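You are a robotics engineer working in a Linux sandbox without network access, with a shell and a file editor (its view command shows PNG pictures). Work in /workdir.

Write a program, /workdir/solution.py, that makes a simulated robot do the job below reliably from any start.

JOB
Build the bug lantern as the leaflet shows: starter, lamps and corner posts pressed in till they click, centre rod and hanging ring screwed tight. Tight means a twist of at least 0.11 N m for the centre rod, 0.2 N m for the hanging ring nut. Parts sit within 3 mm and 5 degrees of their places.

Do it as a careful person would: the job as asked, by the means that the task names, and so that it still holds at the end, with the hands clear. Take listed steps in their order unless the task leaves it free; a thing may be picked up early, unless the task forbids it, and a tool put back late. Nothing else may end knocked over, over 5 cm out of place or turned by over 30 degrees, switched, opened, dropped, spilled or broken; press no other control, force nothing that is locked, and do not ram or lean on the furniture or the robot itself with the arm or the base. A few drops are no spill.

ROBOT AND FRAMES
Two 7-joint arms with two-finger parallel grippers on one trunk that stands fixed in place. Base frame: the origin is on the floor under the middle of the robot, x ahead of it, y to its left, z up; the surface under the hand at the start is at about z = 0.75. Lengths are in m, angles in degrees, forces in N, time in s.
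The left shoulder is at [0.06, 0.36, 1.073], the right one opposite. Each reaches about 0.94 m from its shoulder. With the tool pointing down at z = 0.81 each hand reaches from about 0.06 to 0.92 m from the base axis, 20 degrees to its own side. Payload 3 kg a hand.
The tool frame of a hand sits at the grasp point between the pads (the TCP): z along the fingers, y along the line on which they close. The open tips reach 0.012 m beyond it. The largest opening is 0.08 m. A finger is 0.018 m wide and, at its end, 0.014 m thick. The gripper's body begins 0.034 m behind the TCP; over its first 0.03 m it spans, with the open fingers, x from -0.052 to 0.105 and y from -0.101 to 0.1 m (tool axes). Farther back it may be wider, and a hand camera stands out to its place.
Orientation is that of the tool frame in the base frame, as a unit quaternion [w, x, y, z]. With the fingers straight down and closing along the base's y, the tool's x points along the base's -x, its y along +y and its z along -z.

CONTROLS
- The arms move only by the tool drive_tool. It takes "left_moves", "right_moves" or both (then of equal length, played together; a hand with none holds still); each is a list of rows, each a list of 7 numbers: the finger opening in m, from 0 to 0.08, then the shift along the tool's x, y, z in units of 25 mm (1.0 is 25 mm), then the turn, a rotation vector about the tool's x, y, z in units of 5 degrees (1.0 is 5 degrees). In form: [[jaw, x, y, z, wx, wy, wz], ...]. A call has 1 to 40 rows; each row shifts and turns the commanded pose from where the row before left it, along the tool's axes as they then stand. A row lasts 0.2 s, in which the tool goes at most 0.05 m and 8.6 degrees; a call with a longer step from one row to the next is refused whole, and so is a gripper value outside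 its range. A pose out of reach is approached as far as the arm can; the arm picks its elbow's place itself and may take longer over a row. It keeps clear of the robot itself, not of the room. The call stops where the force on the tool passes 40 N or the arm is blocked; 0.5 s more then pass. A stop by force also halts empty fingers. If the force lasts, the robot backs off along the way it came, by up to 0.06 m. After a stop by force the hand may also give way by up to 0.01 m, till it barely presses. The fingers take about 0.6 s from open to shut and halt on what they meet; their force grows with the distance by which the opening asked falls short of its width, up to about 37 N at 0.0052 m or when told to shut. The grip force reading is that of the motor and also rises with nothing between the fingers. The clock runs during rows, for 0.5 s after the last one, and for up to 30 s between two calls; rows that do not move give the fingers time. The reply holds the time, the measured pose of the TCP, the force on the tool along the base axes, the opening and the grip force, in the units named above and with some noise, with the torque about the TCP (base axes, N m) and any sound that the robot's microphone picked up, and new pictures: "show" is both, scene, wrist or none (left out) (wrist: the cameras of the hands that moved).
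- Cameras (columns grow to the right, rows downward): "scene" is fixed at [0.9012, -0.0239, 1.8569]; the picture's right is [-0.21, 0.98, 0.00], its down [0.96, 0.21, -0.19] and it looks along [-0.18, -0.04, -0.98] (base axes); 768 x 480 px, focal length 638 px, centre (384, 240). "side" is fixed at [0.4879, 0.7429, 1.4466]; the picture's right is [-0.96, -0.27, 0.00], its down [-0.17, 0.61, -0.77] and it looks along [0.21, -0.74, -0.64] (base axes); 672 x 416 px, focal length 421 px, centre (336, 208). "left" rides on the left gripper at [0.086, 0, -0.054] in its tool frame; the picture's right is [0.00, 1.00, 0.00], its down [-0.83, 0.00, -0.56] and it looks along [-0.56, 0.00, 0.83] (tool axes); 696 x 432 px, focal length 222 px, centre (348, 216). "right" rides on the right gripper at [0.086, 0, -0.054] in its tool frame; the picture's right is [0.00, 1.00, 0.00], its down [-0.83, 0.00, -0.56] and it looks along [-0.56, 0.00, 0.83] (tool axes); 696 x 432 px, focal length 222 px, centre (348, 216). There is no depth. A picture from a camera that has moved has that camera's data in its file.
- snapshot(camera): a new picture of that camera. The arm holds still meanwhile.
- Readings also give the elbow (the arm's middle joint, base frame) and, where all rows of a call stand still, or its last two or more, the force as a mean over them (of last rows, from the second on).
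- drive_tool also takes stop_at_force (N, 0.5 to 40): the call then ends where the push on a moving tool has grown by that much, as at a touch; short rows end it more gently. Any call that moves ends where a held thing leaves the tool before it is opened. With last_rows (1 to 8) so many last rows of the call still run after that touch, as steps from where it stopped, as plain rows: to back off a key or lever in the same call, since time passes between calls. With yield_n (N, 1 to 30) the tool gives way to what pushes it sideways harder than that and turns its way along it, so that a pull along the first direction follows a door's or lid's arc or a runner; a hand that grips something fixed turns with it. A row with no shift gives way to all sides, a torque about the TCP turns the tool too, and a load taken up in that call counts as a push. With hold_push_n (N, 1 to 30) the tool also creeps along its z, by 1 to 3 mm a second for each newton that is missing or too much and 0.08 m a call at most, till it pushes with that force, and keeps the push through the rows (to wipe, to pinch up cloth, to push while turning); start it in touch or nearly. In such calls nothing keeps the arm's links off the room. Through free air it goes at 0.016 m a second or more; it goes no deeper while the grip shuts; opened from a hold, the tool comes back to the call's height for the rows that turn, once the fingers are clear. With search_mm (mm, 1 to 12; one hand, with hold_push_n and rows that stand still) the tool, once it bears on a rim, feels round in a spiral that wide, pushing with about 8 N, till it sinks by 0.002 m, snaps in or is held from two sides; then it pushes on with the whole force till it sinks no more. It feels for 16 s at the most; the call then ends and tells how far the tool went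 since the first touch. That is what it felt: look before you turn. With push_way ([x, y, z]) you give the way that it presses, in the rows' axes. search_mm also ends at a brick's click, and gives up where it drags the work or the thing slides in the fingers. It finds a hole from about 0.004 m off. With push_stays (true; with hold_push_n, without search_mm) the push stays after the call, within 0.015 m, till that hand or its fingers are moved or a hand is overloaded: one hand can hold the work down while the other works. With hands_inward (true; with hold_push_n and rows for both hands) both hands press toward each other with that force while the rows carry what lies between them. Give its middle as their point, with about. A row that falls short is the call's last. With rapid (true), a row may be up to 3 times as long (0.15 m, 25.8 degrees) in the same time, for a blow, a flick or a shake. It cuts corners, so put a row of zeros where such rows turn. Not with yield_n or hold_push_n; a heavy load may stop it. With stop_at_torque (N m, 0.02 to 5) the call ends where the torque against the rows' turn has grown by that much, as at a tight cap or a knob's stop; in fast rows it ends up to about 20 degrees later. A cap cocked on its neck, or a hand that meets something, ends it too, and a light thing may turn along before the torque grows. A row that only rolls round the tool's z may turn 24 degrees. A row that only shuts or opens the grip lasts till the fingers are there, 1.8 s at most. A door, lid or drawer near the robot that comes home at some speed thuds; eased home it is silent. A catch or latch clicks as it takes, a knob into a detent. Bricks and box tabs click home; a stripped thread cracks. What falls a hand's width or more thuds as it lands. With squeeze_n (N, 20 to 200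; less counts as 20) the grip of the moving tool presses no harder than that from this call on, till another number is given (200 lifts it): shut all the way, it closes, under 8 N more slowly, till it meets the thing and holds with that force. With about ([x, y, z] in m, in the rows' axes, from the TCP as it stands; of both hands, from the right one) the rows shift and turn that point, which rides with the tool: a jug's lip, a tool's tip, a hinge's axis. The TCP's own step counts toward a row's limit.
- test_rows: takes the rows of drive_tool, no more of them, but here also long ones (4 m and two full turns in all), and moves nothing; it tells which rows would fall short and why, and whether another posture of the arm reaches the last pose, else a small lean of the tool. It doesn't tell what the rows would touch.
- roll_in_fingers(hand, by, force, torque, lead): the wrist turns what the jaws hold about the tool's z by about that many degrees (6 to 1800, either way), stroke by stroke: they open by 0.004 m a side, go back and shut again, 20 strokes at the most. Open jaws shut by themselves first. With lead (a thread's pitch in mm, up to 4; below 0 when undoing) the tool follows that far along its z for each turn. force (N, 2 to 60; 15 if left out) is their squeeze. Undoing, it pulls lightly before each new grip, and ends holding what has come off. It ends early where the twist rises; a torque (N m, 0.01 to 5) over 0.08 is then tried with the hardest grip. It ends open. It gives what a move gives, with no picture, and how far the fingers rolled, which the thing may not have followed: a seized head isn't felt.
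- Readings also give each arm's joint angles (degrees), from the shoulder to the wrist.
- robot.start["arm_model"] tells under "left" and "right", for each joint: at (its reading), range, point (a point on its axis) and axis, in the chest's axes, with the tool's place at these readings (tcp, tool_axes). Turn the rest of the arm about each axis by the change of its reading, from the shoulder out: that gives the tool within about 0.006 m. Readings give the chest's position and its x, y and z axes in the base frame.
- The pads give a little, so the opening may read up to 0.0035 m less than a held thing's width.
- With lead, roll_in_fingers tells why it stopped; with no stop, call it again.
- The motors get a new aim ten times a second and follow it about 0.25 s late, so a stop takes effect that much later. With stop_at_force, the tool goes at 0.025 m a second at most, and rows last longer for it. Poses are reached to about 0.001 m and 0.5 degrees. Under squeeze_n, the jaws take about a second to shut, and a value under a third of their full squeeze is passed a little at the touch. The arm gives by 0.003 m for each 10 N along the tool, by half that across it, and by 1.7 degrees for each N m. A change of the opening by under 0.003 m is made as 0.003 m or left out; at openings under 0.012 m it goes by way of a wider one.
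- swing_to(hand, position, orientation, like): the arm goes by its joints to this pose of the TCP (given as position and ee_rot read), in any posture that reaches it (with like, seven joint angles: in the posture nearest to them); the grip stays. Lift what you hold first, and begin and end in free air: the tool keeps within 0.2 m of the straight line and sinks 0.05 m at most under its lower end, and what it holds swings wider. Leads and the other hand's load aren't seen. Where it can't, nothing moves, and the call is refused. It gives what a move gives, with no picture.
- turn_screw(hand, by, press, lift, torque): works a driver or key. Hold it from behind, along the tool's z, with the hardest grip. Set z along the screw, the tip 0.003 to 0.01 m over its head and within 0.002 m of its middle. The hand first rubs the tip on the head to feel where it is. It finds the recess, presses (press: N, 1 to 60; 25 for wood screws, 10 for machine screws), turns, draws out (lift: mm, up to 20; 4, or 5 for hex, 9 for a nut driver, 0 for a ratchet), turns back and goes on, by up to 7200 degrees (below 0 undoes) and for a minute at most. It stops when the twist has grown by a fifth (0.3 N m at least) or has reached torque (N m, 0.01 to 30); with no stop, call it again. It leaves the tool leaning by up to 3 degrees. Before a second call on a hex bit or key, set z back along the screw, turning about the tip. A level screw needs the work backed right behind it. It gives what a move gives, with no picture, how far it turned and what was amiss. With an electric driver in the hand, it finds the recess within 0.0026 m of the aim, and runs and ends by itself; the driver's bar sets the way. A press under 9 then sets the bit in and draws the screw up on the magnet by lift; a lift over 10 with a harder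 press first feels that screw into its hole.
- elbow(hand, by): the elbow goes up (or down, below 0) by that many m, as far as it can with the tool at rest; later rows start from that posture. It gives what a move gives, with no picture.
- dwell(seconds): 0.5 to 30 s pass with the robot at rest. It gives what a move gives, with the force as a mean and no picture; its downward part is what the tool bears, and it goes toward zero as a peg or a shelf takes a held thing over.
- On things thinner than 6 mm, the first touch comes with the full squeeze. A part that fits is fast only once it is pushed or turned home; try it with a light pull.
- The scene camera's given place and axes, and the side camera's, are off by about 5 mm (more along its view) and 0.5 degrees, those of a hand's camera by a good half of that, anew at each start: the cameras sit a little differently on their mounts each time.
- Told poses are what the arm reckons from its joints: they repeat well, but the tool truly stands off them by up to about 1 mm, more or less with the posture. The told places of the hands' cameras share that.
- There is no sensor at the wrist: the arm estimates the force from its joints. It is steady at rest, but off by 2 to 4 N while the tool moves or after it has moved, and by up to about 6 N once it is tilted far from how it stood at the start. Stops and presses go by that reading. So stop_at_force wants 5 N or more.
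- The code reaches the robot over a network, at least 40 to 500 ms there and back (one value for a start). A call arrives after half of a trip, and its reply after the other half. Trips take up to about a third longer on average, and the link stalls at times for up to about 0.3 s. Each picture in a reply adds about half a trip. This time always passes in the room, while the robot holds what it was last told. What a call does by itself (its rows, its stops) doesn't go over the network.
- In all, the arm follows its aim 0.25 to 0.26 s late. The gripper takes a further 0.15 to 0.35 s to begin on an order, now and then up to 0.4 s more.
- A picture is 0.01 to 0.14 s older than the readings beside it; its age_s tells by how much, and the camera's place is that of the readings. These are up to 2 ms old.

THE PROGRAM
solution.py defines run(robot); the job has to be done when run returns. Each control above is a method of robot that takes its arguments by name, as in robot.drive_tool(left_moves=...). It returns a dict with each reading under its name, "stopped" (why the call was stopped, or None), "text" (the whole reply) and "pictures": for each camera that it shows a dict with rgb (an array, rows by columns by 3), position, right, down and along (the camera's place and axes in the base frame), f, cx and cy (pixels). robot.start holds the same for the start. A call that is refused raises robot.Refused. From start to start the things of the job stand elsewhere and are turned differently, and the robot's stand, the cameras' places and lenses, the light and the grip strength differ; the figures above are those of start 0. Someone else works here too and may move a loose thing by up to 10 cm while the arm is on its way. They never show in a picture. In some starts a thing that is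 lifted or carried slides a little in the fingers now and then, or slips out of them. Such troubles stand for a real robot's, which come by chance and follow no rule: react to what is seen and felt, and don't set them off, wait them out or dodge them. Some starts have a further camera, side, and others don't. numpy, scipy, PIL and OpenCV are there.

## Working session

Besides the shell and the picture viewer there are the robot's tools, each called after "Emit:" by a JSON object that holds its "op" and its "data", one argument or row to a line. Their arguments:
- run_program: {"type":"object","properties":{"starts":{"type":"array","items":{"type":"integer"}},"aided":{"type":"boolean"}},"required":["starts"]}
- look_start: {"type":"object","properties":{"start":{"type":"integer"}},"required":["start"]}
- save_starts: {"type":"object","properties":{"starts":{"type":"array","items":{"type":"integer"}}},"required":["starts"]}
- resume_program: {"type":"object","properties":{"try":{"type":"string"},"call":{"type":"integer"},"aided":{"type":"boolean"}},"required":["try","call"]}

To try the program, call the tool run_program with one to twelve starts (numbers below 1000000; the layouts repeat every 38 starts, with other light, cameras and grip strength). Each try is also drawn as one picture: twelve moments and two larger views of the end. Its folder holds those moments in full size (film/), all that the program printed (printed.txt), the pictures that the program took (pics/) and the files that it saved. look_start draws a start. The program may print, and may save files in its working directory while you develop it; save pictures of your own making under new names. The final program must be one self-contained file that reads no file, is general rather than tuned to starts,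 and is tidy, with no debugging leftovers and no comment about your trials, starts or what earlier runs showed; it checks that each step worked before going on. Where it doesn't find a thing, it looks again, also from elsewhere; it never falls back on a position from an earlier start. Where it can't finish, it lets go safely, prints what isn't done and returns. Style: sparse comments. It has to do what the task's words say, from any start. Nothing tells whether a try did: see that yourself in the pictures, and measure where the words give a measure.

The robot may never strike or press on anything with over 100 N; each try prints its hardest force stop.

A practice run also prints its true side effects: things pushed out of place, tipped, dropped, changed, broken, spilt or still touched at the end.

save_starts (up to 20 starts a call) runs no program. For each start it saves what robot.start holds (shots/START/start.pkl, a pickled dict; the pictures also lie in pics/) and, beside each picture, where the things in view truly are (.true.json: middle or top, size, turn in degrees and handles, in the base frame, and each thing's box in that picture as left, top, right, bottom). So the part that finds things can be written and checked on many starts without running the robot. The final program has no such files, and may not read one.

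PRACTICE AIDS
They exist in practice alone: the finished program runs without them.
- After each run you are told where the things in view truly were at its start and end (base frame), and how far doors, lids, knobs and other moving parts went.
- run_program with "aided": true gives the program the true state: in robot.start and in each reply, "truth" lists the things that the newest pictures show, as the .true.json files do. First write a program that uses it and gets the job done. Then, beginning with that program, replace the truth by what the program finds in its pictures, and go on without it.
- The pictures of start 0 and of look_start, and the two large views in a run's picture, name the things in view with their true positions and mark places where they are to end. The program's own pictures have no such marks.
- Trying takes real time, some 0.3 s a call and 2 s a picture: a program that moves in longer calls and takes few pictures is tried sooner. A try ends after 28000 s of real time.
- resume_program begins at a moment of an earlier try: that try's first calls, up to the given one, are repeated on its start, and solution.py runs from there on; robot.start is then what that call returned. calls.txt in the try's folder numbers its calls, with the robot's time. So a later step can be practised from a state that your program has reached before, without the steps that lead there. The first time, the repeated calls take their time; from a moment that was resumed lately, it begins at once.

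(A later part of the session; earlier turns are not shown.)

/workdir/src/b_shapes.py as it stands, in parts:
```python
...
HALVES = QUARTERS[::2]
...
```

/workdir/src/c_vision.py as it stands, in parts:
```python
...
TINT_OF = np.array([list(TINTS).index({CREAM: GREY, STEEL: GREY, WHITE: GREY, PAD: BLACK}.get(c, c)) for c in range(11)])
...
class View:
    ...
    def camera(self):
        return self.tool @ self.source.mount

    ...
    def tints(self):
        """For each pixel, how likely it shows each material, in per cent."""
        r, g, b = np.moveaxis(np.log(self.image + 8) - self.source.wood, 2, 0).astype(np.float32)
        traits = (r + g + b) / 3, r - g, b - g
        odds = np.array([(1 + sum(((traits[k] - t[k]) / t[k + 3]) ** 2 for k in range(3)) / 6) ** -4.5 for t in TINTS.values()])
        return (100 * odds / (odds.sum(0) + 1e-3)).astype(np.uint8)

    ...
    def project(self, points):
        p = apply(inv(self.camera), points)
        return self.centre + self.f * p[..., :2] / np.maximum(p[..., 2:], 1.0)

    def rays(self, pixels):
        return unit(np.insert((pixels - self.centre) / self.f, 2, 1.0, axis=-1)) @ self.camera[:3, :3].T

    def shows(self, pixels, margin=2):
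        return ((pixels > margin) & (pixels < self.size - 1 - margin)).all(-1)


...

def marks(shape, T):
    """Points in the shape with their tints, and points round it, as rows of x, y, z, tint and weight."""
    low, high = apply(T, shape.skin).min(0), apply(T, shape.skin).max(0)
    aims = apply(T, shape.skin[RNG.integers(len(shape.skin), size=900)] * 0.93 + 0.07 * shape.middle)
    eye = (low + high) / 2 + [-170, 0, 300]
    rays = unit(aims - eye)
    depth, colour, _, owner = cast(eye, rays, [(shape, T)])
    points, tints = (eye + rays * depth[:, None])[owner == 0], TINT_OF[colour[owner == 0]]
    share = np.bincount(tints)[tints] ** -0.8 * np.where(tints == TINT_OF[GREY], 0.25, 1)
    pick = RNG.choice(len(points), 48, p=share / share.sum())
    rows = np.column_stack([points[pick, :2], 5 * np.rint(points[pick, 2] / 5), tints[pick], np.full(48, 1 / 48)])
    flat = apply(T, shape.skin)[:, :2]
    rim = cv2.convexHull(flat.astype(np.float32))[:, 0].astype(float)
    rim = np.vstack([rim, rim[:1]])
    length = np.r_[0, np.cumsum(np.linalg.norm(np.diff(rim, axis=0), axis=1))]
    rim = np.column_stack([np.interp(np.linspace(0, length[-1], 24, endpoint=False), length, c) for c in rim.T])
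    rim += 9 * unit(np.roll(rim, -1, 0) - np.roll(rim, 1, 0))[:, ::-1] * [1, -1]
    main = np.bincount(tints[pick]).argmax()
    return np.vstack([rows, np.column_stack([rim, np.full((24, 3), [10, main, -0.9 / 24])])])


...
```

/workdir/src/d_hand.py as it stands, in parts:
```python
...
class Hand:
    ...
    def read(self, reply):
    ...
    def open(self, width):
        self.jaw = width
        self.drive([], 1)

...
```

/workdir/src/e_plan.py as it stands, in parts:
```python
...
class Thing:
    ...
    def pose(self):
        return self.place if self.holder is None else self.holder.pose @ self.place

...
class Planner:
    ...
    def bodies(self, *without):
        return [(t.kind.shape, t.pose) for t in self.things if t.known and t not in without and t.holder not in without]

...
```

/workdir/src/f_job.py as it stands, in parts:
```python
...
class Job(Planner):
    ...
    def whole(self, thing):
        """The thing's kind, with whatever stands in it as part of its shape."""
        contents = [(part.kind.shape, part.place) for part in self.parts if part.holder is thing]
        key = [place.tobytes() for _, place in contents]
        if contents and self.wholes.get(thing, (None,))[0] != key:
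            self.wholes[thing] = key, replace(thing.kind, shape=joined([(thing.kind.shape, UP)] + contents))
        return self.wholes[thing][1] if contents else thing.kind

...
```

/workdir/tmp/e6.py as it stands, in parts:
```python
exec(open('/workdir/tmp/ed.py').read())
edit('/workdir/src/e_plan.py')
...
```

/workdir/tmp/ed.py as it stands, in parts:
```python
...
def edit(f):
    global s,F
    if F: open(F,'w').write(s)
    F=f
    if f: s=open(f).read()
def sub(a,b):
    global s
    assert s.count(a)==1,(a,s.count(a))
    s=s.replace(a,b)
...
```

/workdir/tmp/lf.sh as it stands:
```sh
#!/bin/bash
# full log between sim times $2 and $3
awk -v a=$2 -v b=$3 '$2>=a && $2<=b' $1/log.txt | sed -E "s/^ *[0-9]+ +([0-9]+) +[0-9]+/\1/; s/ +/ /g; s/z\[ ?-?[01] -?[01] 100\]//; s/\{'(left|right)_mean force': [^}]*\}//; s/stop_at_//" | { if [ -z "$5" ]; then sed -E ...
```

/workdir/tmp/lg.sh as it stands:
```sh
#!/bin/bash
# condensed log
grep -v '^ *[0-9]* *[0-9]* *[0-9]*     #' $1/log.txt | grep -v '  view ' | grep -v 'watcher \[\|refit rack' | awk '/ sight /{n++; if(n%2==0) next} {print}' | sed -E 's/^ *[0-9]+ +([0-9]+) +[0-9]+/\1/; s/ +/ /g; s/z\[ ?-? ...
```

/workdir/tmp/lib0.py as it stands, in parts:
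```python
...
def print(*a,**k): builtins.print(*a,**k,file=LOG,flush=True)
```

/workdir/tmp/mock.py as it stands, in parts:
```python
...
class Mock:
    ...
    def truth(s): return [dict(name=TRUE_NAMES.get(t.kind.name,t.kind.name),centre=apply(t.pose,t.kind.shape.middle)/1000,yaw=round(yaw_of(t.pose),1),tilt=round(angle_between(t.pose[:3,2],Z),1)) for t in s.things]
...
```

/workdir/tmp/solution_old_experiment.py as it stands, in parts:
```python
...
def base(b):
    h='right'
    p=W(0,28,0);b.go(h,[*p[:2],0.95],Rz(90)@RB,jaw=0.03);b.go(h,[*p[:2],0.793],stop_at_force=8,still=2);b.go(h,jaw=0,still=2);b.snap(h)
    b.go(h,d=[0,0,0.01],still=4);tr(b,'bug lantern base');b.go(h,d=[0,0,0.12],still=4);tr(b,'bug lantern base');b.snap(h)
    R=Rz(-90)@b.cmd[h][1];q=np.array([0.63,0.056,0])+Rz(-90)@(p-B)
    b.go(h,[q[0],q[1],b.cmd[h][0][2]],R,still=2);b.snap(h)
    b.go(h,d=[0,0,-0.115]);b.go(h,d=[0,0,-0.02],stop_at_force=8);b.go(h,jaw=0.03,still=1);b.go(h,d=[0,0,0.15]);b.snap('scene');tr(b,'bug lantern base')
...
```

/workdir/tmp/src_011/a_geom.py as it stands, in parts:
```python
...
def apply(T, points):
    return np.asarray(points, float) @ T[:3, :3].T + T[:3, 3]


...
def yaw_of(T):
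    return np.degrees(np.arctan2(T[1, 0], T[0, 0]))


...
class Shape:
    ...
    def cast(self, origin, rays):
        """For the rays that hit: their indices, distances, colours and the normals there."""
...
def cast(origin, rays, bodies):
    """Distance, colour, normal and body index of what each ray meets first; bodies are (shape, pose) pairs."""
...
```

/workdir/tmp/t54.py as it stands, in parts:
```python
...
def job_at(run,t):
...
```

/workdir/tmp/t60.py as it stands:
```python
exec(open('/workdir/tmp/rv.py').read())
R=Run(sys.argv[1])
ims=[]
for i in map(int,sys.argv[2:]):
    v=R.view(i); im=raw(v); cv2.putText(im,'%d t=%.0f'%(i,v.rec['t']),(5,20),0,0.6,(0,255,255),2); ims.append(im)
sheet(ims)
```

View /workdir/tmp/a.jpg

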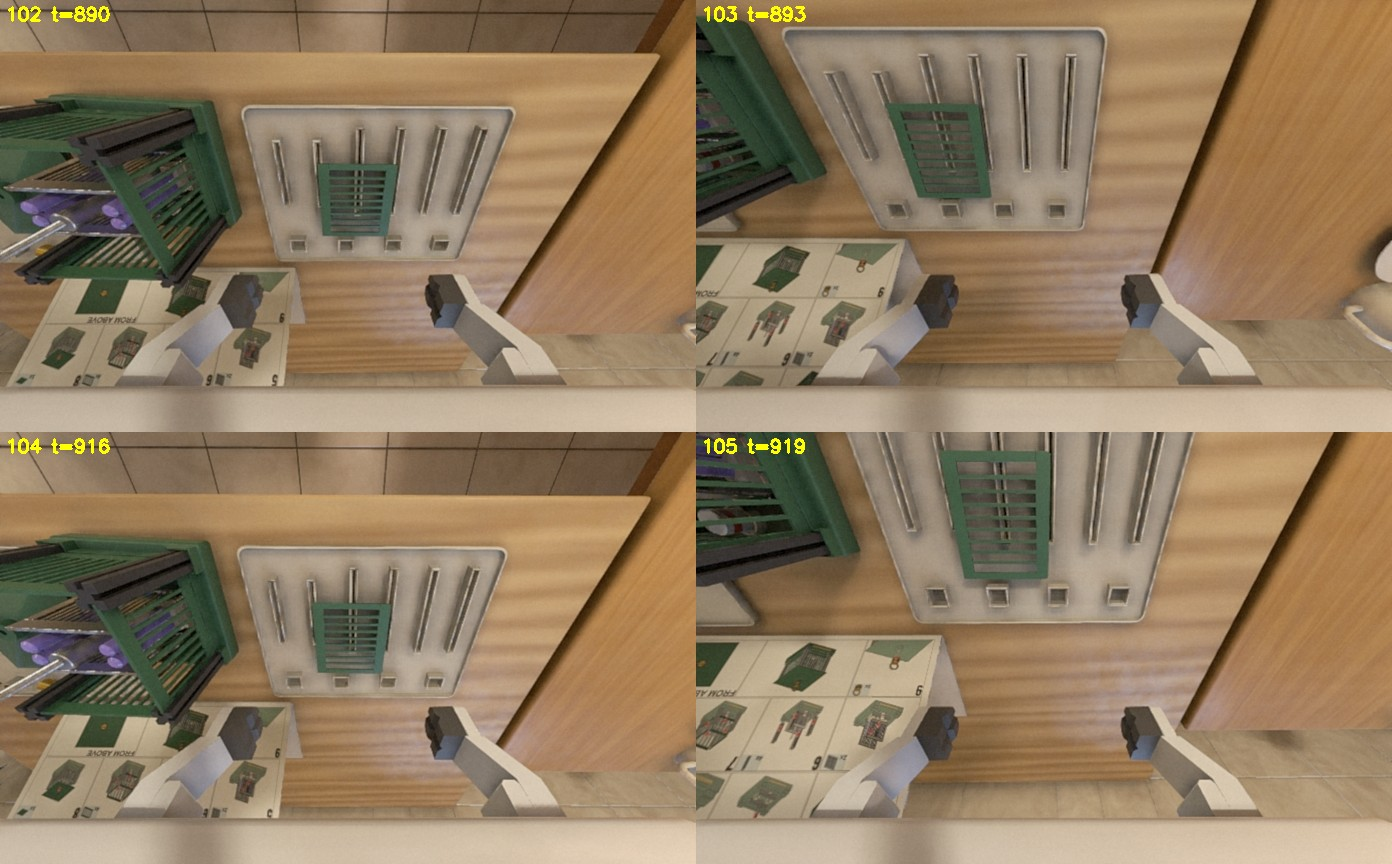

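```bash
cd /workdir; for x in 010_start332:596 011_start40:517 011_start53:506 011_start53:795 012_start113:886; do d=${x%:*}; t=${x#*:}; echo == $x; tmp/lf.sh runs/$d $((t-16)) $((t+1)) 130 | grep 'drive\|JUMP\|PICK' | tail -5; done; cat tmp/t54.py | head -30; sed -n 1,12p runs/012_start113/calls.txt | cut -c1-150
```

```text
== 010_start332:596
587 #241 r drive 1 [ 958. -403. 896.7] F [3.4, -0.1, 0.2] T [-0.23, 0.31, -0.39] gap 24.6/0 
589 #242 r drive 1 [ 958. -404.5 886.6] F [3.1, -1.4, -1.1] T [-0.27, -0.01, -0.09] gap 24.6/0 
592 #243 r drive 1 {'force': 8} [ 958. -405.6 842.1] F [1.2, -0.4, -1.3] T [-0.48, -0.07, 0.0] gap 24.6/0 
594 #244 r drive 1 [ 958.1 -405.4 842.2] F [1.2, -0.3, -1.5] T [-0.49, -0.08, -0.01] gap 11.5/40 
596 #245 r drive 3 [ 958.1 -404.3 871.8] F [2.2, -1.0, -1.9] T [-0.36, -0.02, -0.17] gap 0.0/31 stopped in row 3 (right hand): the
== 011_start40:517
512 #237 r drive 1 [ 689.7 -318.4 889.9] F [-0.5, 0.4, -0.2] T [-0.18, -0.11, 0.13] gap 38.6/0 {'stops so far': '1, the hardest at
514 #238 r drive 1 {'force': 8} [ 689.4 -317.7 844.9] F [-1.3, -1.6, 0.8] T [0.28, -0.14, 0.08] gap 38.6/0 {'stops so far': '1, th
516 #239 r drive 1 [ 689.4 -317.7 844.9] F [-1.3, -1.6, 0.7] T [0.27, -0.12, 0.09] gap 25.9/49 
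517 #240 r drive 23 [ 689.6 -317.7 971.9] F [1.0, 0.7, -2.3] T [0.02, 0.0, 0.07] gap 0.0/33 stopped in row 4 (right hand): the hel
518 #241 l drive 2 [735.7 261.2 946.2] F [-2.6, -0.5, 0.6] T [-0.08, -0.38, 0.11] gap 79.9/0 
== 011_start53:506
504 #235 r drive 1 [ 618.4 -218.9 844.7] F [0.7, 0.5, -0.3] T [-0.11, -0.01, -0.02] gap 26.0/46 
506 JUMP violet lamp [ 503. -255. 736.] -2.0 130 nearest before [ 617. -220. 807.]
506 #236 r drive 22 [ 619.2 -218.3 973.8] F [0.2, -1.1, -0.2] T [0.15, -0.05, 0.02] gap 0.0/32 stopped in row 4 (right hand): the 
507 JUMP violet lamp [ -8604. -9877. -59991.] -53.0 80 nearest before [ 503. -255. 736.]
507 #237 l drive 2 [463.7 235.9 948.8] F [-1.8, -1.2, 0.1] T [0.27, -0.2, 0.14] gap 79.6/0 
== 011_start53:795
781 #316 r drive 1 [ 869.2 -279.2 765.4] F [0.7, -0.1, -0.9] T [0.02, 0.04, 0.02] gap 24.4/46 
782 #317 r drive 3 [ 869.8 -279. 795.5] F [1.6, -0.5, 0.5] T [-0.1, 0.16, 0.0] gap 24.4/46 
795 JUMP violet lamp [ 855. -237. 764.] -178.0 84 nearest before [ 892. -278. 760.]
795 #319 r drive 40 [ 869.2 -280.1 894.3] F [-0.6, -0.2, -0.2] T [-0.03, -0.01, -0.04] gap 0.0/31 stopped in row 4 (right hand): t
796 #320 l drive 2 [ 499.3 552.4 1039.9] F [-1.4, -1.4, 0.3] T [0.21, -0.18, -0.13] gap 79.6/0 
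== 012_start113:886
883 #493 l drive 2 {'force': 8} [705.3 359.3 853.5] F [-1.2, 0.7, 1.2] T [-0.03, -0.08, 0.12] gap 14.5/0 {'stops so far': '7, the 
884 #494 l drive 1 [705.3 359. 853.5] F [0.0, -0.2, 1.7] T [-0.02, 0.03, 0.02] gap 2.9/36 
886 JUMP guard panel [708. 306. 772.] -1.0 90 nearest before [668. 308. 806.]
886 #495 l drive 20 [ 705.5 359.3 1008.3] F [-0.7, 1.7, -0.2] T [-0.17, -0.21, 0.1] gap 0.0/28 stopped in row 4 (left hand): the h
886 #496 l drive 2 [ 705.8 359.1 1008.3] F [-0.7, 2.0, -0.2] T [-0.22, -0.16, 0.1] gap 0.0/28 
exec(open('rv.py').read())
np.set_printoptions(precision=0)
def job_at(run,t):
    R=Run(run); i=max(k for k,r in enumerate(R.rec) if r['t']<=t)
    n=int(run.split('start')[1])%38
    d=pickle.load(open(f'/workdir/shots/{n}/start.pkl','rb'))
    J=Job(type('R',(),{'start':d,'Refused':Exception}))
    for th,(name,T,h) in zip(J.things,R.state(i)):
        th.place,th.holder=T,None
    for th,(name,T,h) in zip(J.things,R.state(i)):
        if h in('base','rack','tray'): th.put(T,getattr(J,h))
    return R,i,J
if __name__=='__main__':
  for run,t in (('011_start40',559),('011_start66',481)):
    R,i,J=job_at(run,t); h=J.hands[1]
    print(run,h.arm.points[0],J.tray.pose[:3,3],yaw_of(J.tray.pose))
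    for p in J.all('lamp')+J.all('hanging ring')+J.all('starter'):
        print(p.kind.name,p.holder and p.holder.kind.name,p.pose[:3,3],100*p.pose[:3,2],100*p.pose[:3,0],'in tray',apply(inv(J.tray.pose),apply(p.pose,p.kind.shape.middle)), [ (t['centre'],t['yaw'],t['tilt']) for k in range(8) for t in [R.truth(k,p.kind.name,apply(p.pose,p.kind.shape.middle))] if t][:1])
    p=[p for p in J.all('lamp') if p.holder is None][0]
    m=apply(p.pose,[0,0,61])-h.arm.points[0]
    print('r',np.linalg.norm(m[:2]),'off',angle_between(unit(m[:2]),p.pose[:2,2]))
    G=J.touches(p);tools=np.array([g.at(p.pose) for g in G]);q,miss=h.arm.solve(tools)
    pts=skin_of(J.bodies())
    for g,T,ms in zip(G,tools,miss):
        if ms<8: print(T[:3,3],100*T[:3,2],'miss %.1f'%ms,np.round(headroom(T,g.opening),1),'room %.1f'%room(pts,T,g.opening))
    G=J.reaches(p);tools=np.array([g.at(p.pose) for g in G]);q,miss=h.arm.solve(tools)
    for k in np.argsort(miss)[:8]:
        g,T=G[k],tools[k];print('grip',g.spot.z,g.skew,T[:3,3],100*T[:3,2],'miss %.1f'%miss[k],np.round(headroom(T,g.opening),1),'room %.1f'%room(pts,T,g.opening))
1 5.4 s drive_tool
2 5.5 s snapshot
3 8.0 s drive_tool
4 8.1 s snapshot
5 11.2 s drive_tool
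6 11.3 s snapshot
7 15.4 s drive_tool
8 17.6 s drive_tool
9 17.7 s snapshot
10 20.2 s drive_tool
11 20.3 s snapshot
12 23.2 s drive_tool
```

```bash
cd /workdir; for s in 85 110; do echo == $s; tmp/lg.sh runs/012_start$s 120 | grep -v '^0 JUMP' | awk '$1>=480 && $1<=640' | grep 'JUMP\|PICK\|SETB\|LAY\|DRAG\|bad' | head -14; done; echo; tmp/lg.sh runs/012_start103 120 | awk '$1>=640 && $1<=700' | grep 'JUMP\|PICK\|SETB\|LAY\|DRAG\|bad\|base' | head -12; cat tmp/mock.py | head -120
```

```text
== 85
505 PICK lamp right spot(0,78,w8) at [-23.5 -0.9 77.2] along [71. 71. 2.] x [-71. 71. -2.] skew 0 drag [ 3. 15. -37.] co
532 JUMP lantern roof [ 683. -152. 772.] 180.0 0 nearest before [ 674. -169. 772.]
533 DRAGGED [ 3. 15. -37.] ERR [-0.6 -1.8 -0.5] tilt 92.0/92 yaw 63.2/-114.0
543 PICK lamp right spot(0,76,w27) at [-9.3 -0. 75.7] along [ 80. 0. -60.] x [-60. 0. -80.] skew 0 drag None cost 28.6 l
559 LAY lamp [ 667.5 -350.8 754. ]  yaw 140.0
600 PICK lamp right spot(0,91,w27) at [-0. -0. 91.] along [-26. 0. -97.] x [-97. 0. 26.] skew 0 drag None cost 9.2 lean 
628 PICK wire grid left spot(16,96,w3) at [16. 0. 96.] along [-50. -0. -87.] x [ 87. -0. -50.] skew 0 drag None cost 10.
== 110
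512 PICK lamp right spot(0,91,w27) at [ 0. -0. 91.] along [ 0. 0. -100.] x [-100. 0. 0.] skew 0 drag None cost 4.4 lean 
543 PICK lamp right spot(0,78,w8) at [-23.6 0.8 77.6] along [ 72. -61. -33.] x [-69. -61. -38.] skew 0 drag [ 9. -50. 55
570 JUMP lantern roof [ 701. -190. 772.] -2.0 0 nearest before [ 685. -162. 772.]
571 DRAGGED [ 9. -50. 55.] ERR [-20.3 24.8 -0.2] tilt 92.0/92 yaw -39.0/107.0
582 PICK lamp right spot(0,76,w27) at [-9.1 0. 75.7] along [ 71. 0. -71.] x [-71. 0. -71.] skew 18 drag None cost 34.0 l
598 LAY lamp [798.2 -2.1 750. ]  yaw 40.0
632 PICK lamp left spot(0,91,w27) at [ 0. 0. 91.] along [ 26. -0. -97.] x [97. 0. 26.] skew 0 drag None cost 7.1 lean 15

642 refit base 1.07 [657.7 0.1 749.6]  yaw -91.2 ERR [ 0.8 0.1 -1.4] tilt 0.2/0 yaw -91.2/-91.0
649 PICK corner post left spot(0,104,w20) at [ 0. 0. 104.] along [ 0. 0. -100.] x [ 0. 100. -0.] skew 0 drag None cost 3
673 refit base 0.53 [657.2 0.5 749.8]  yaw -91.2 ERR [ 0.2 0.4 -1.2] tilt 0.2/0 yaw -91.2/-91.0
673 seek base 0.58 [657.5 0.9 750.4]  yaw 88.9 ERR [ 0.5 0.7 -0.6] tilt 0.5/0 yaw 88.9/-91.0
673 refit base 0.55 [657.4 0.4 750.1]  yaw 89.0 ERR [ 0.4 0.3 -0.9] tilt 0.1/0 yaw 89.0/-91.0
673 SETBACK: the base had moved
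681 refit base 0.60 [657.7 0.2 750.3]  yaw 89.1 ERR [ 0.7 0.2 -0.7] tilt 0.1/0 yaw 89.1/-91.0
681 seek base 0.57 [657.8 1.1 750.9]  yaw -91.6 ERR [ 0.9 0.9 -0.1] tilt 0.6/0 yaw -91.6/-91.0
696 PICK corner post left spot(0,104,w20) at [ 0. -0. 104.] along [ 0. -0. -100.] x [100. 0. -0.] skew 0 drag None cost 
# usage: mock.py [render] starts...
exec(open('/workdir/tmp/dev.py').read())
exec(compile(open('/workdir/src/z_dev.py').read(),'/workdir/src/z_dev.py','exec'))
REV={v:k for k,v in TRUE_NAMES.items()}
class Mock:
    class Refused(Exception): pass
    def __init__(s,n,render):
        s.d=pickle.load(open(f'/workdir/shots/{n}/start.pkl','rb'));s.render=render;s.t=0;rng=np.random.default_rng(n)
        W=true_world(n);s.things=[Thing(KINDS[REV.get(k,k)],T) for k,v in W.items() for T in v]
        for t in s.things:
            low=apply(t.place,t.kind.shape.skin)[:,2].min()-TABLE
            t.place=above(t.place,(4 if low>2 else 0)-low)
        mid=(W['rack'][0]+W['tray'][0])[:3,3]/2
        s.things.append(Thing(KINDS['leaflet'],at(mid[0]+rng.uniform(205,240),mid[1]+rng.uniform(20,110),750,rng.uniform(-12,12))))
        tree=cKDTree([p for p in skin_of([(t.kind.shape,t.pose) for t in s.things]) if p[2]>756])
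        R={**pickle.load(open('/workdir/tmp/ringsA.pkl','rb'))[0],**pickle.load(open('/workdir/tmp/ringsB.pkl','rb'))[0]};T=R[n]
        if n in(1,30): T=shift(np.r_[(apply(W['tray'][0],[100,60,0] if n==1 else [0,-60,0])-apply(T,RING.middle))[:2],0])@T
        T=Planner.grounded(type('P',(),{'parts':[]}),Thing(KINDS['hanging ring']),T,100,30);loc=apply(inv(W['tray'][0]),apply(T,RING.middle));T=above(T,4*(loc[0]<125))
        T=min((shift(d,0)@T for d in rng.normal(size=(200,2))*3),key=lambda P:np.linalg.norm((P-T)[:2,3])+50*(tree.query(apply(P,RING.skin))[0].min()<2.5))
        s.things.append(Thing(KINDS['hanging ring'],T))
        s.base=[t for t in s.things if t.kind.name=='base'][0]
        s.H={}
        for h in('left','right'):
            H=s.H[h]=Hand(type('R',(),{'start':s.d}),h);H.arm.low,H.arm.high=np.array(s.d['arm_model'][h]['range']).T;H.arm.low[3]=30;H.cmd=H.pose;H.push=0;H.mount=MOUNT@twist(rng.normal(size=6)*[1.8,1.8,3,.2,.2,.2])
        s.start=dict(s.d);s.start['pictures']={h:s.picture(h) for h in s.H};s.start['truth']=s.truth();s.warned=set()
    def truth(s): return [dict(name=TRUE_NAMES.get(t.kind.name,t.kind.name),centre=apply(t.pose,t.kind.shape.middle)/1000,yaw=round(yaw_of(t.pose),1),tilt=round(angle_between(t.pose[:3,2],Z),1)) for t in s.things]
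    def picture(s,h):
        H=s.H[h];C=H.pose@MOUNT;rgb=np.full((432,696,3),100,np.uint8)
        if s.render:
            M=H.pose@H.mount;px=np.stack(np.meshgrid(np.arange(696),np.arange(432)),-1).reshape(-1,2)+RNG.uniform(-.4,.4,(696*432,2))
            rays=unit(np.c_[(px-[347.5,215.5])/222,np.ones(len(px))])@M[:3,:3].T
            B=[(t.kind.shape,t.pose) for t in s.things]+[(PALM,H.pose)]+finger_bodies(H.pose,H.gap)+s.H['left' if h=='right' else 'right'].bodies()
            out=[]
            for r in np.array_split(rays,8):
                d,c,n,o=cast(M[:3,3],r,B);out.append(COLOURS[c]*(0.75+0.3*(n@unit(np.array([-.5,.4,.7]))))[:,None])
            rgb=cv2.GaussianBlur(np.vstack(out).reshape(432,696,3),(0,0),.6).clip(0,255).astype(np.uint8)
        return dict(rgb=rgb,position=C[:3,3]/1000,right=C[:3,0],down=C[:3,1],along=C[:3,2],f=222,cx=348,cy=216)
    def reply(s,stopped=None,**k):
        r=dict(stopped=stopped,text='',time_s=s.t,truth=s.truth(),**k)
        for h,H in s.H.items():
            x,y,z,w=Rotation.from_matrix(H.pose[:3,:3]).as_quat()
            r.update({h+'_position':H.pose[:3,3]/1000,h+'_ee_rot':[w,x,y,z],h+'_joint angles':H.joints,h+'_finger_gap':H.gap/1000,h+'_wrist_force':[0,0,round(1.7*H.push,1)],h+'_torque':[0,0,.35*bool(H.part and getattr(H.part,'spin',0)>2165)],h+'_grasp_force':0})
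        return r
    def snapshot(s,camera): s.t+=.4;return dict(pictures={camera:s.picture(camera)},truth=s.truth())
    def test_rows(s,**k): return dict(text='')
    def dwell(s,**k): return s.reply()
    def roll_in_fingers(s,**k): return s.reply()
    def swing_to(s,hand,position,orientation,like):
        note('WARN swing');H=s.H[hand];H.joints=np.array(like);H.cmd=H.pose=H.arm.forward(H.joints[None])[0][0];return s.reply()
    def warn(s,*a):
        if a[:3] not in s.warned: s.warned.add(a[:3]);note('WARN',*a)
    def drive_tool(s,**k):
        h='left' if 'left_moves' in k else 'right';H=s.H[h];O=s.H['left' if h=='right' else 'right'];rows=k[h+'_moves'];assert 0<len(rows)<=40;s.t+=.6;heard={}
        for row in rows:
            assert all(type(v) is float for v in row) and 0<=row[0]<=.08
            d=np.r_[np.array(row[1:4])*25,np.array(row[4:])*5];assert np.linalg.norm(d[:3])<=50 and np.linalg.norm(d[3:])<=(8.6 if d[:5].any() else 24)
            s.t+=max(.2,np.linalg.norm(d[:3])/25*('stop_at_force' in k))
            jaw=row[0]*1000
            if jaw!=H.jaw: s.t+=.8
            H.jaw=jaw
            if H.part and jaw>H.gap:
                p=H.part;H.part=None
                if p.holder is H:
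                    p.put(p.pose)
                    for seat in p.kind.seats:
                        if np.linalg.norm((s.base.pose@seat-p.pose)[:2,3])<3: p.put(above(p.pose,(s.base.pose@seat-p.pose)[2,3]-6*(p.kind.name=='centre rod' and getattr(p,'n',0))) if p.kind.fastening=='screw' else min((s.base.pose@above(seat,-6*(p.kind.name=='centre rod'))@S for S in p.kind.turns),key=lambda T:apart(T,p.pose)[1]));p.n=1;break
                    else:
                        if p is not s.base: p.put(Planner.grounded(type('P',(),{'parts':[]}),p,p.pose,0,30));low=apply(p.pose,p.kind.shape.skin)[:,2].min()-TABLE;note('  released at',round(low,1));p.put(above(p.pose,(4 if low>3 else 0)-low))
            if not H.part and jaw<1:
                dist,p,spot=min(((np.linalg.norm(apply(t.pose,[sp.x,0,sp.z])-H.pose[:3,3]),t,sp) for t in s.things for sp in t.kind.spots if any(abs((t.pose@S)[:3,1]@H.pose[:3,1])>.66 for S in sp.spins)),key=lambda a:a[0])
                if dist<20:
                    y=max(((p.pose@S)[:3,1] for S in spot.spins),key=lambda y:y@H.pose[:3,1]);P=p.pose
                    if spot.spins is not ROUND: P=spun(P,H.pose[:3,3],unit(np.cross(y,H.pose[:3,1])),angle_between(y,H.pose[:3,1]))
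                    P=shift(-H.pose[:3,1]*((apply(P,[spot.x,0,spot.z])-H.pose[:3,3])@H.pose[:3,1]))@P
                    p.put(P,H);H.part=p;H.gap=spot.width;p.clicked=False
            if not H.part: H.gap=jaw
            if not d.any(): continue
            if k.get('hold_push_n') and not H.part:
                p=min(s.things,key=lambda t:np.linalg.norm(apply(t.pose,t.kind.shape.middle)-H.pose[:3,3]));p.put(H.cmd@twist(d)@inv(H.cmd)@p.pose)
            if H.part and H.part.kind.fastening=='screw' and np.linalg.norm((H.part.pose-s.base.pose)[:2,3])<3: H.part.spin=getattr(H.part,'spin',0)-H.cmd[2,:3]@d[3:]
            H.cmd=H.cmd@twist(d);T=H.cmd;H.push=0
            if k.get('stop_at_force')==6 and not H.part and min(abs(H.gap-20),abs(H.gap-4))<.1 and T[2,3]<782: H.push=782-T[2,3]+2.1;T=above(T,H.push-2.1)
            if H.part and H.part.holder is H and H.part is not s.base:
                P=T@H.part.place
                for seat in H.part.kind.seats:
                    e=(P-s.base.pose@seat)[:3,3]+[0,0,7*(H.part.kind.fastening=='screw' and 'stop_at_force' not in k)]
                    if np.linalg.norm(e[:2])<2.5 and e[2]<0: H.push=-e[2];T=above(T,H.push);break
                if H.push>9 and not H.part.clicked: heard={'heard':'snap'};H.part.clicked=True
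            q,miss=H.arm.solve(T[None],H.joints);H.joints=q[0];H.pose=H.arm.forward(q)[0][0]
            if miss[0]>2: s.warn('short',h,round(s.t/10),miss.round(),H.joints.round())
            for t in s.things:
                if t is not H.part and np.linalg.norm(t.pose[:3,3]-H.pose[:3,3])<450:
                    pts=skin_of([(t.kind.shape,t.pose)]);r=room(pts,H.pose,H.gap)
                    if r<-0.3: s.warn('hand hits',h,t.kind.name,round(r,1))
            if min(headroom(H.pose,H.gap))<0: s.warn('table',h,0)
            r=room(skin_of(O.bodies())[::3],H.pose,H.gap,30)
            if r<5: s.warn('hands meet',h,round(s.t/10),round(r,1))
            if k.get('stop_at_force',40)<40 and H.push>2: H.cmd=H.pose;H.push=0;return s.reply('stopped: force')
        return s.reply(**heard)
render=sys.argv[1]=='render'
if not render:
    def truest(kind,T,taken=()):
        c=[t.pose@S for t in M.things if t.kind.name==kind.name and not any(alike(kind,t.pose,S,10,180) for S in taken) for S in (kind.turns if T is not None else [UP])]
        return c[0] if T is None else min(c,key=lambda P:sum(apart(P,T)))
    search=lambda kind,views,region,others,taken=():(truest(kind,None,taken),1.)
    settle=track=lambda kind,T,*a:(truest(kind,T),1.)
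    def fit(shape,T,*a,**k):
        kind=[k for k in KINDS.values() if k.shape is shape][0];return truest(kind,T),.8,None
    calibrate=lambda *a:None
    joined=lambda b:b[0][0]
for n in sys.argv[1+render:]:
    LOG=open(f'/workdir/tmp/mock/{n}.txt','w');W0=time.time()
    ONLY=os.environ.get('ONLY');M=Mock(int(n),render);dev_run(M,ONLY and (lambda job,name:name.split()[-1] in ONLY),files=False);LOG.close()
    L=open(f'/workdir/tmp/mock/{n}.txt').read().splitlines()
    print(n,"lays",sum("LAY" in l for l in L),'skews',[l.split('skew')[1].split()[0] for l in L if 'PICK' in l and 'skew 0' not in l],'drags',sum('DRAGGED' in l for l in L),L[-1][:150] if L[-1] else L[-2][:150],flush=True)
    for l in L:
        if "WARN" in l or "SETBACK" in l or "GAVE" in l: print('    ',l[:170])
```

```bash
cd /workdir; tmp/lf.sh runs/012_start110 560 583 150 | grep -v 'seek' | head -16;  grep ' view ' runs/012_start85/log.txt | awk '$2>=515 && $2<=540'; cd tmp; a=$(grep ' view ' ../runs/012_start110/log.txt | awk '$2>=550 && $2<=580{print $5}' | head -2); b=$(grep ' view ' ../runs/012_start85/log.txt | awk '$2>=515 && $2<=540{print $5}' | head -2); OMP_NUM_THREADS=1 python3 t60.py 012_start110 $a; mv a.jpg b.jpg; OMP_NUM_THREADS=1 python3 t60.py 012_start85 $b; python3 -c "
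import cv2,numpy as np
cv2.imwrite('a.jpg',np.vstack([cv2.imread('b.jpg'),cv2.imread('a.jpg')]))"
```

```text
562 #254 r drive 22 [ 865.9 -349.2 833.8] F [1.7, -0.9, -0.4] T [-0.16, 0.17, 0.32] gap 79.9/0 
562 view 53 right
562 refit lamp 1.11 [ 860.3 -427.3 759.6] z[ 7 100 -3] yaw -94.2 ERR [-0.8 0. -0.2] tilt 92.0/92 yaw -94.2/86.0
563 #256 r drive 1 [ 865.9 -349.2 833.9] F [1.7, -0.9, -0.5] T [-0.17, 0.16, 0.33] gap 19.8/0 
564 #257 r drive 1 [ 865.2 -349.6 801.1] F [1.5, 0.2, -0.4] T [-0.53, 0.13, 0.09] gap 19.8/0 
566 #258 r drive 1 {'force': 6} [ 865. -348.2 777.8] F [2.7, 0.3, 0.0] T [-0.37, 0.16, 0.11] gap 19.8/0 stopped in row 1 (right hand): the force on th
570 JUMP lantern roof [ 701. -190. 772.] -2.0 0 nearest before [ 685. -162. 772.]
570 #259 r drive 16 {'hold_push_n': 8, 'push_way': [-0.709850357839948, -0.002184074871127567, 0.7043491316750914]} [ 874.4 -398.5 764.3] F [3.6, 4.0,
571 #260 r drive 2 [ 844.2 -409.9 827.5] F [1.9, -1.4, -4.4] T [-0.25, -0.18, 0.36] gap 19.8/0 
571 DRAGGED [ 9. -50. 55.] ERR [-20.3 24.8 -0.2] tilt 92.0/92 yaw -39.0/107.0
580 #261 r drive 40 [ 772.1 -494.7 989.9] F [-0.7, 0.6, 0.0] T [-0.31, 0.0, 0.12] gap 79.9/0 
580 view 54 right
582 #263 r drive 8 [ 785.7 -374.8 990.7] F [-0.9, -0.3, 0.4] T [-0.18, -0.12, 0.28] gap 79.9/0 
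582 view 55 right
582 refit lamp 1.41 [ 928.9 -489.8 759.7] z[-29 96 -3] yaw -73.0 ERR [-1.5 0.4 -0.2] tilt 92.0/92 yaw -73.0/107.0
582 PICK lamp right spot(0,76,w27) at [-9.1 0. 75.7] along [ 71. 0. -71.] x [-71. 0. -71.] skew 18 drag None cost 34.0 lean 47 [ 13. 80. -26. 48. -29.
 1584   525  144   view 44 right
 1618   540  144   view 45 right
```

View /workdir/tmp/a.jpg

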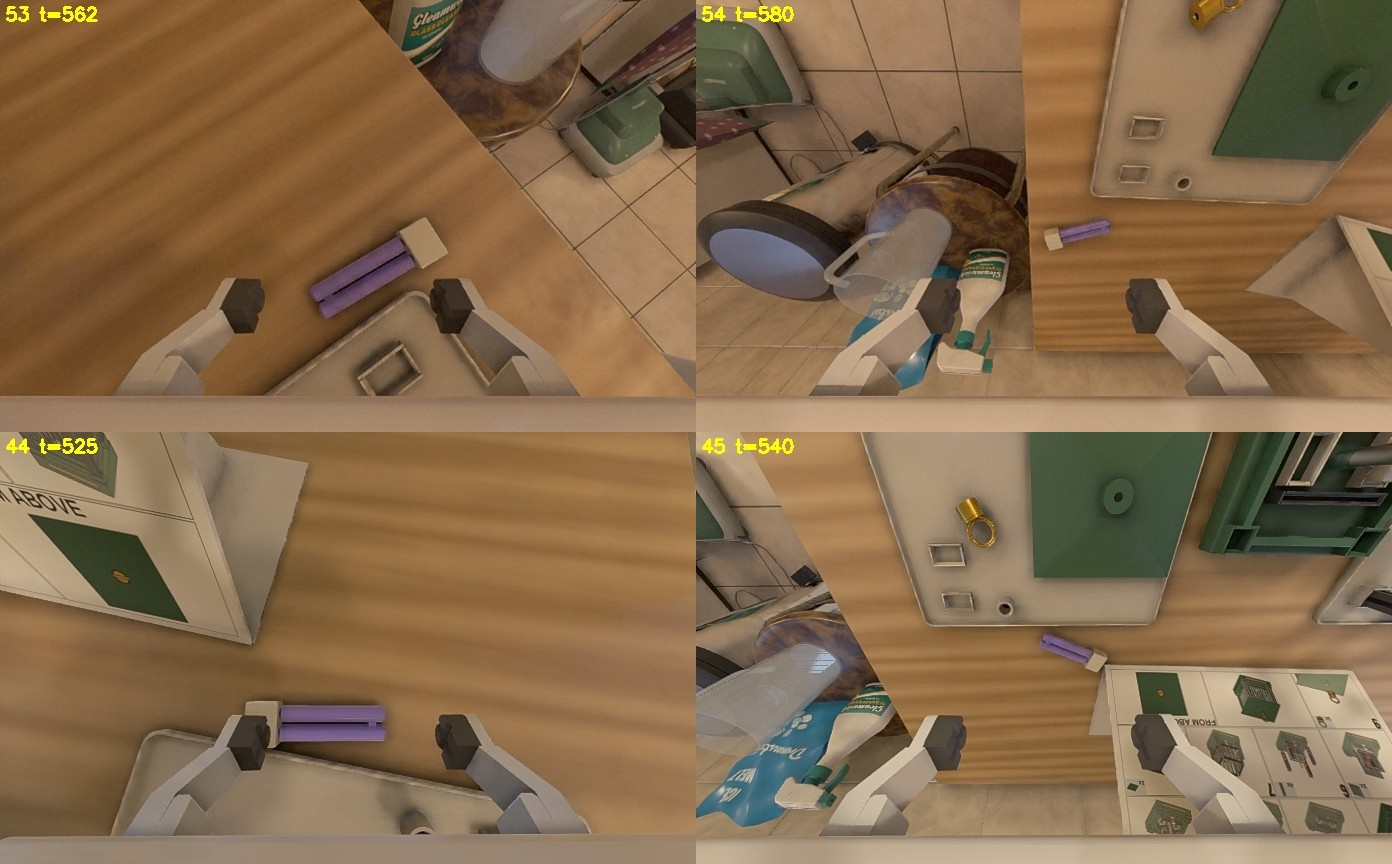

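```bash
cd /workdir; cat tmp/ed.py; cat > tmp/e1.py <<'E'
exec(open('/workdir/tmp/ed.py').read())
edit('c_vision.py')
sub('''def marks(shape, T):''','''def contrast(shape, A, B, views, others):
    """From -1 to 1: how much better the colours suit pose A than pose B, where the two would differ."""
    points, gains = np.vstack([apply(T, shape.skin[::2] * 0.96 + 0.04 * shape.middle) for T in (A, B)]), [np.zeros(20)]
    for view in views:
        pixels = view.project(points)
        pixels = pixels[view.shows(pixels)]
        a, b = (TINT_OF[cast(view.camera[:3, 3], view.rays(pixels), [(shape, T)] + others + view.blockers)[1]] for T in (A, B))
        column, row = np.rint(pixels).astype(int).T
        gains.append((view.tints[a, row, column] / 100 - view.tints[b, row, column] / 100)[a != b])
    return np.concatenate(gains).mean()


def marks(shape, T):''')
edit(None)
E
python3 tmp/e1.py; cd tmp; cat > t63.py <<'E'
exec(open('t54.py').read().split("if __name__")[0])
np.set_printoptions(precision=2)
for run,ts in (('012_start113',(28,63,144,341,460)),('012_start103',(28,673,681,900,1050)),('012_start80',(28,)),('012_start81',(28,)),('012_start82',(28,)),('012_start85',(28,))):
  for t in ts:
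    R,i,J=job_at(run,t+1); 
    V=[R.view(k) for k in (range(6) if t==28 else [i])]
    if t==28: R,i,J=job_at(run,64)
    k=J.whole(J.base); t0=time.time()
    print(run,t,'yaw %.0f'%yaw_of(J.base.pose),[R.truth(q,'base')['yaw'] for q in [i] if R.truth(q,'base')],'%.2f'%contrast(k.shape,J.base.pose,J.base.pose@HALVES[1],V,J.bodies(J.base)),'%.1fs'%(time.time()-t0))
E
OMP_NUM_THREADS=1 python3 t63.py
```

```text
s=F=None
def edit(f):
    global s,F
    if F: open(F,'w').write(s)
    F=f
    if f: s=open(f).read()
def sub(a,b):
    global s
    assert s.count(a)==1,(a,s.count(a))
    s=s.replace(a,b)
def between(a,b,t):
    global s
    i=s.index(a);j=s.index(b,i)
    s=s[:i]+t+s[j:]Traceback (most recent call last):
  File "/workdir/tmp/e1.py", line 2, in <module>
    edit('c_vision.py')
    ~~~~^^^^^^^^^^^^^^^
  File "<string>", line 6, in edit
FileNotFoundError: [Errno 2] No such file or directory: 'c_vision.py'
Traceback (most recent call last):
  File "/workdir/tmp/t63.py", line 5, in <module>
    R,i,J=job_at(run,t+1);
          ~~~~~~^^^^^^^^^
  File "<string>", line 11, in job_at
  File "/workdir/src/e_plan.py", line 35, in put
    self.holder, self.place = holder, pose if holder is None else inv(holder.pose) @ pose
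                                                                  ~~~^^^^^^^^^^^^^
  File "/workdir/src/a_geom.py", line 43, in inv
    return frame(-T[:3, :3].T @ T[:3, 3], *T[:3, :3])
                  ~^^^^^^^^
TypeError: 'NoneType' object is not subscriptable
```

```bash
cd /workdir/src; python3 ../tmp/e1.py; cd ../tmp; sed -i "s/    R,i,J=job_at(run,t+1); /    R,i,J=job_at(run,max(t+1,64))/; /if t==28: R,i,J/d" t63.py; OMP_NUM_THREADS=1 python3 t63.py
```

```text
012_start113 28 yaw -101 [79.0] -0.71 0.7s
012_start113 63 yaw -101 [79.0] -0.68 0.1s
012_start113 144 yaw -94 [86.0] -0.54 0.1s
012_start113 341 yaw -93 [87.0] -0.19 0.1s
012_start113 460 yaw 87 [87.0] 0.00 0.0sTraceback (most recent call last):
  File "/workdir/tmp/t63.py", line 5, in <module>
    R,i,J=job_at(run,max(t+1,64))
          ~~~~~~^^^^^^^^^^^^^^^^^
  File "<string>", line 11, in job_at
  File "/workdir/src/e_plan.py", line 35, in put
    self.holder, self.place = holder, pose if holder is None else inv(holder.pose) @ pose
                                                                  ~~~^^^^^^^^^^^^^
  File "/workdir/src/a_geom.py", line 43, in inv
    return frame(-T[:3, :3].T @ T[:3, 3], *T[:3, :3])
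                  ~^^^^^^^^
TypeError: 'NoneType' object is not subscriptable
```

```bash
cd /workdir/tmp; sed -i "s/max(t+1,64)/max(t+1,75)/" t63.py; OMP_NUM_THREADS=1 python3 t63.py
```

```text
012_start113 28 yaw -90 [86.0] 0.19 0.5s
012_start113 63 yaw -90 [86.0] -0.40 0.1s
012_start113 144 yaw -94 [86.0] -0.54 0.1s
012_start113 341 yaw -93 [87.0] -0.19 0.1s
012_start113 460 yaw 87 [87.0] 0.00 0.0s
012_start103 28 yaw -81 [-81.0] 0.76 0.4s
012_start103 673 yaw -91 [-91.0] 0.84 0.1s
012_start103 681 yaw 89 [-91.0] -0.83 0.1s
012_start103 900 yaw 89 [-91.0] -0.70 0.2s
012_start103 1050 yaw 89 [-91.0] 0.18 0.4s
012_start80 28 yaw -92 [-92.0] 0.65 0.5s
012_start81 28 yaw -83 [-83.0] 0.78 0.5s
012_start82 28 yaw -96 [-96.0] 0.79 0.4s
012_start85 28 yaw -93 [-93.0] 0.81 0.4s
```

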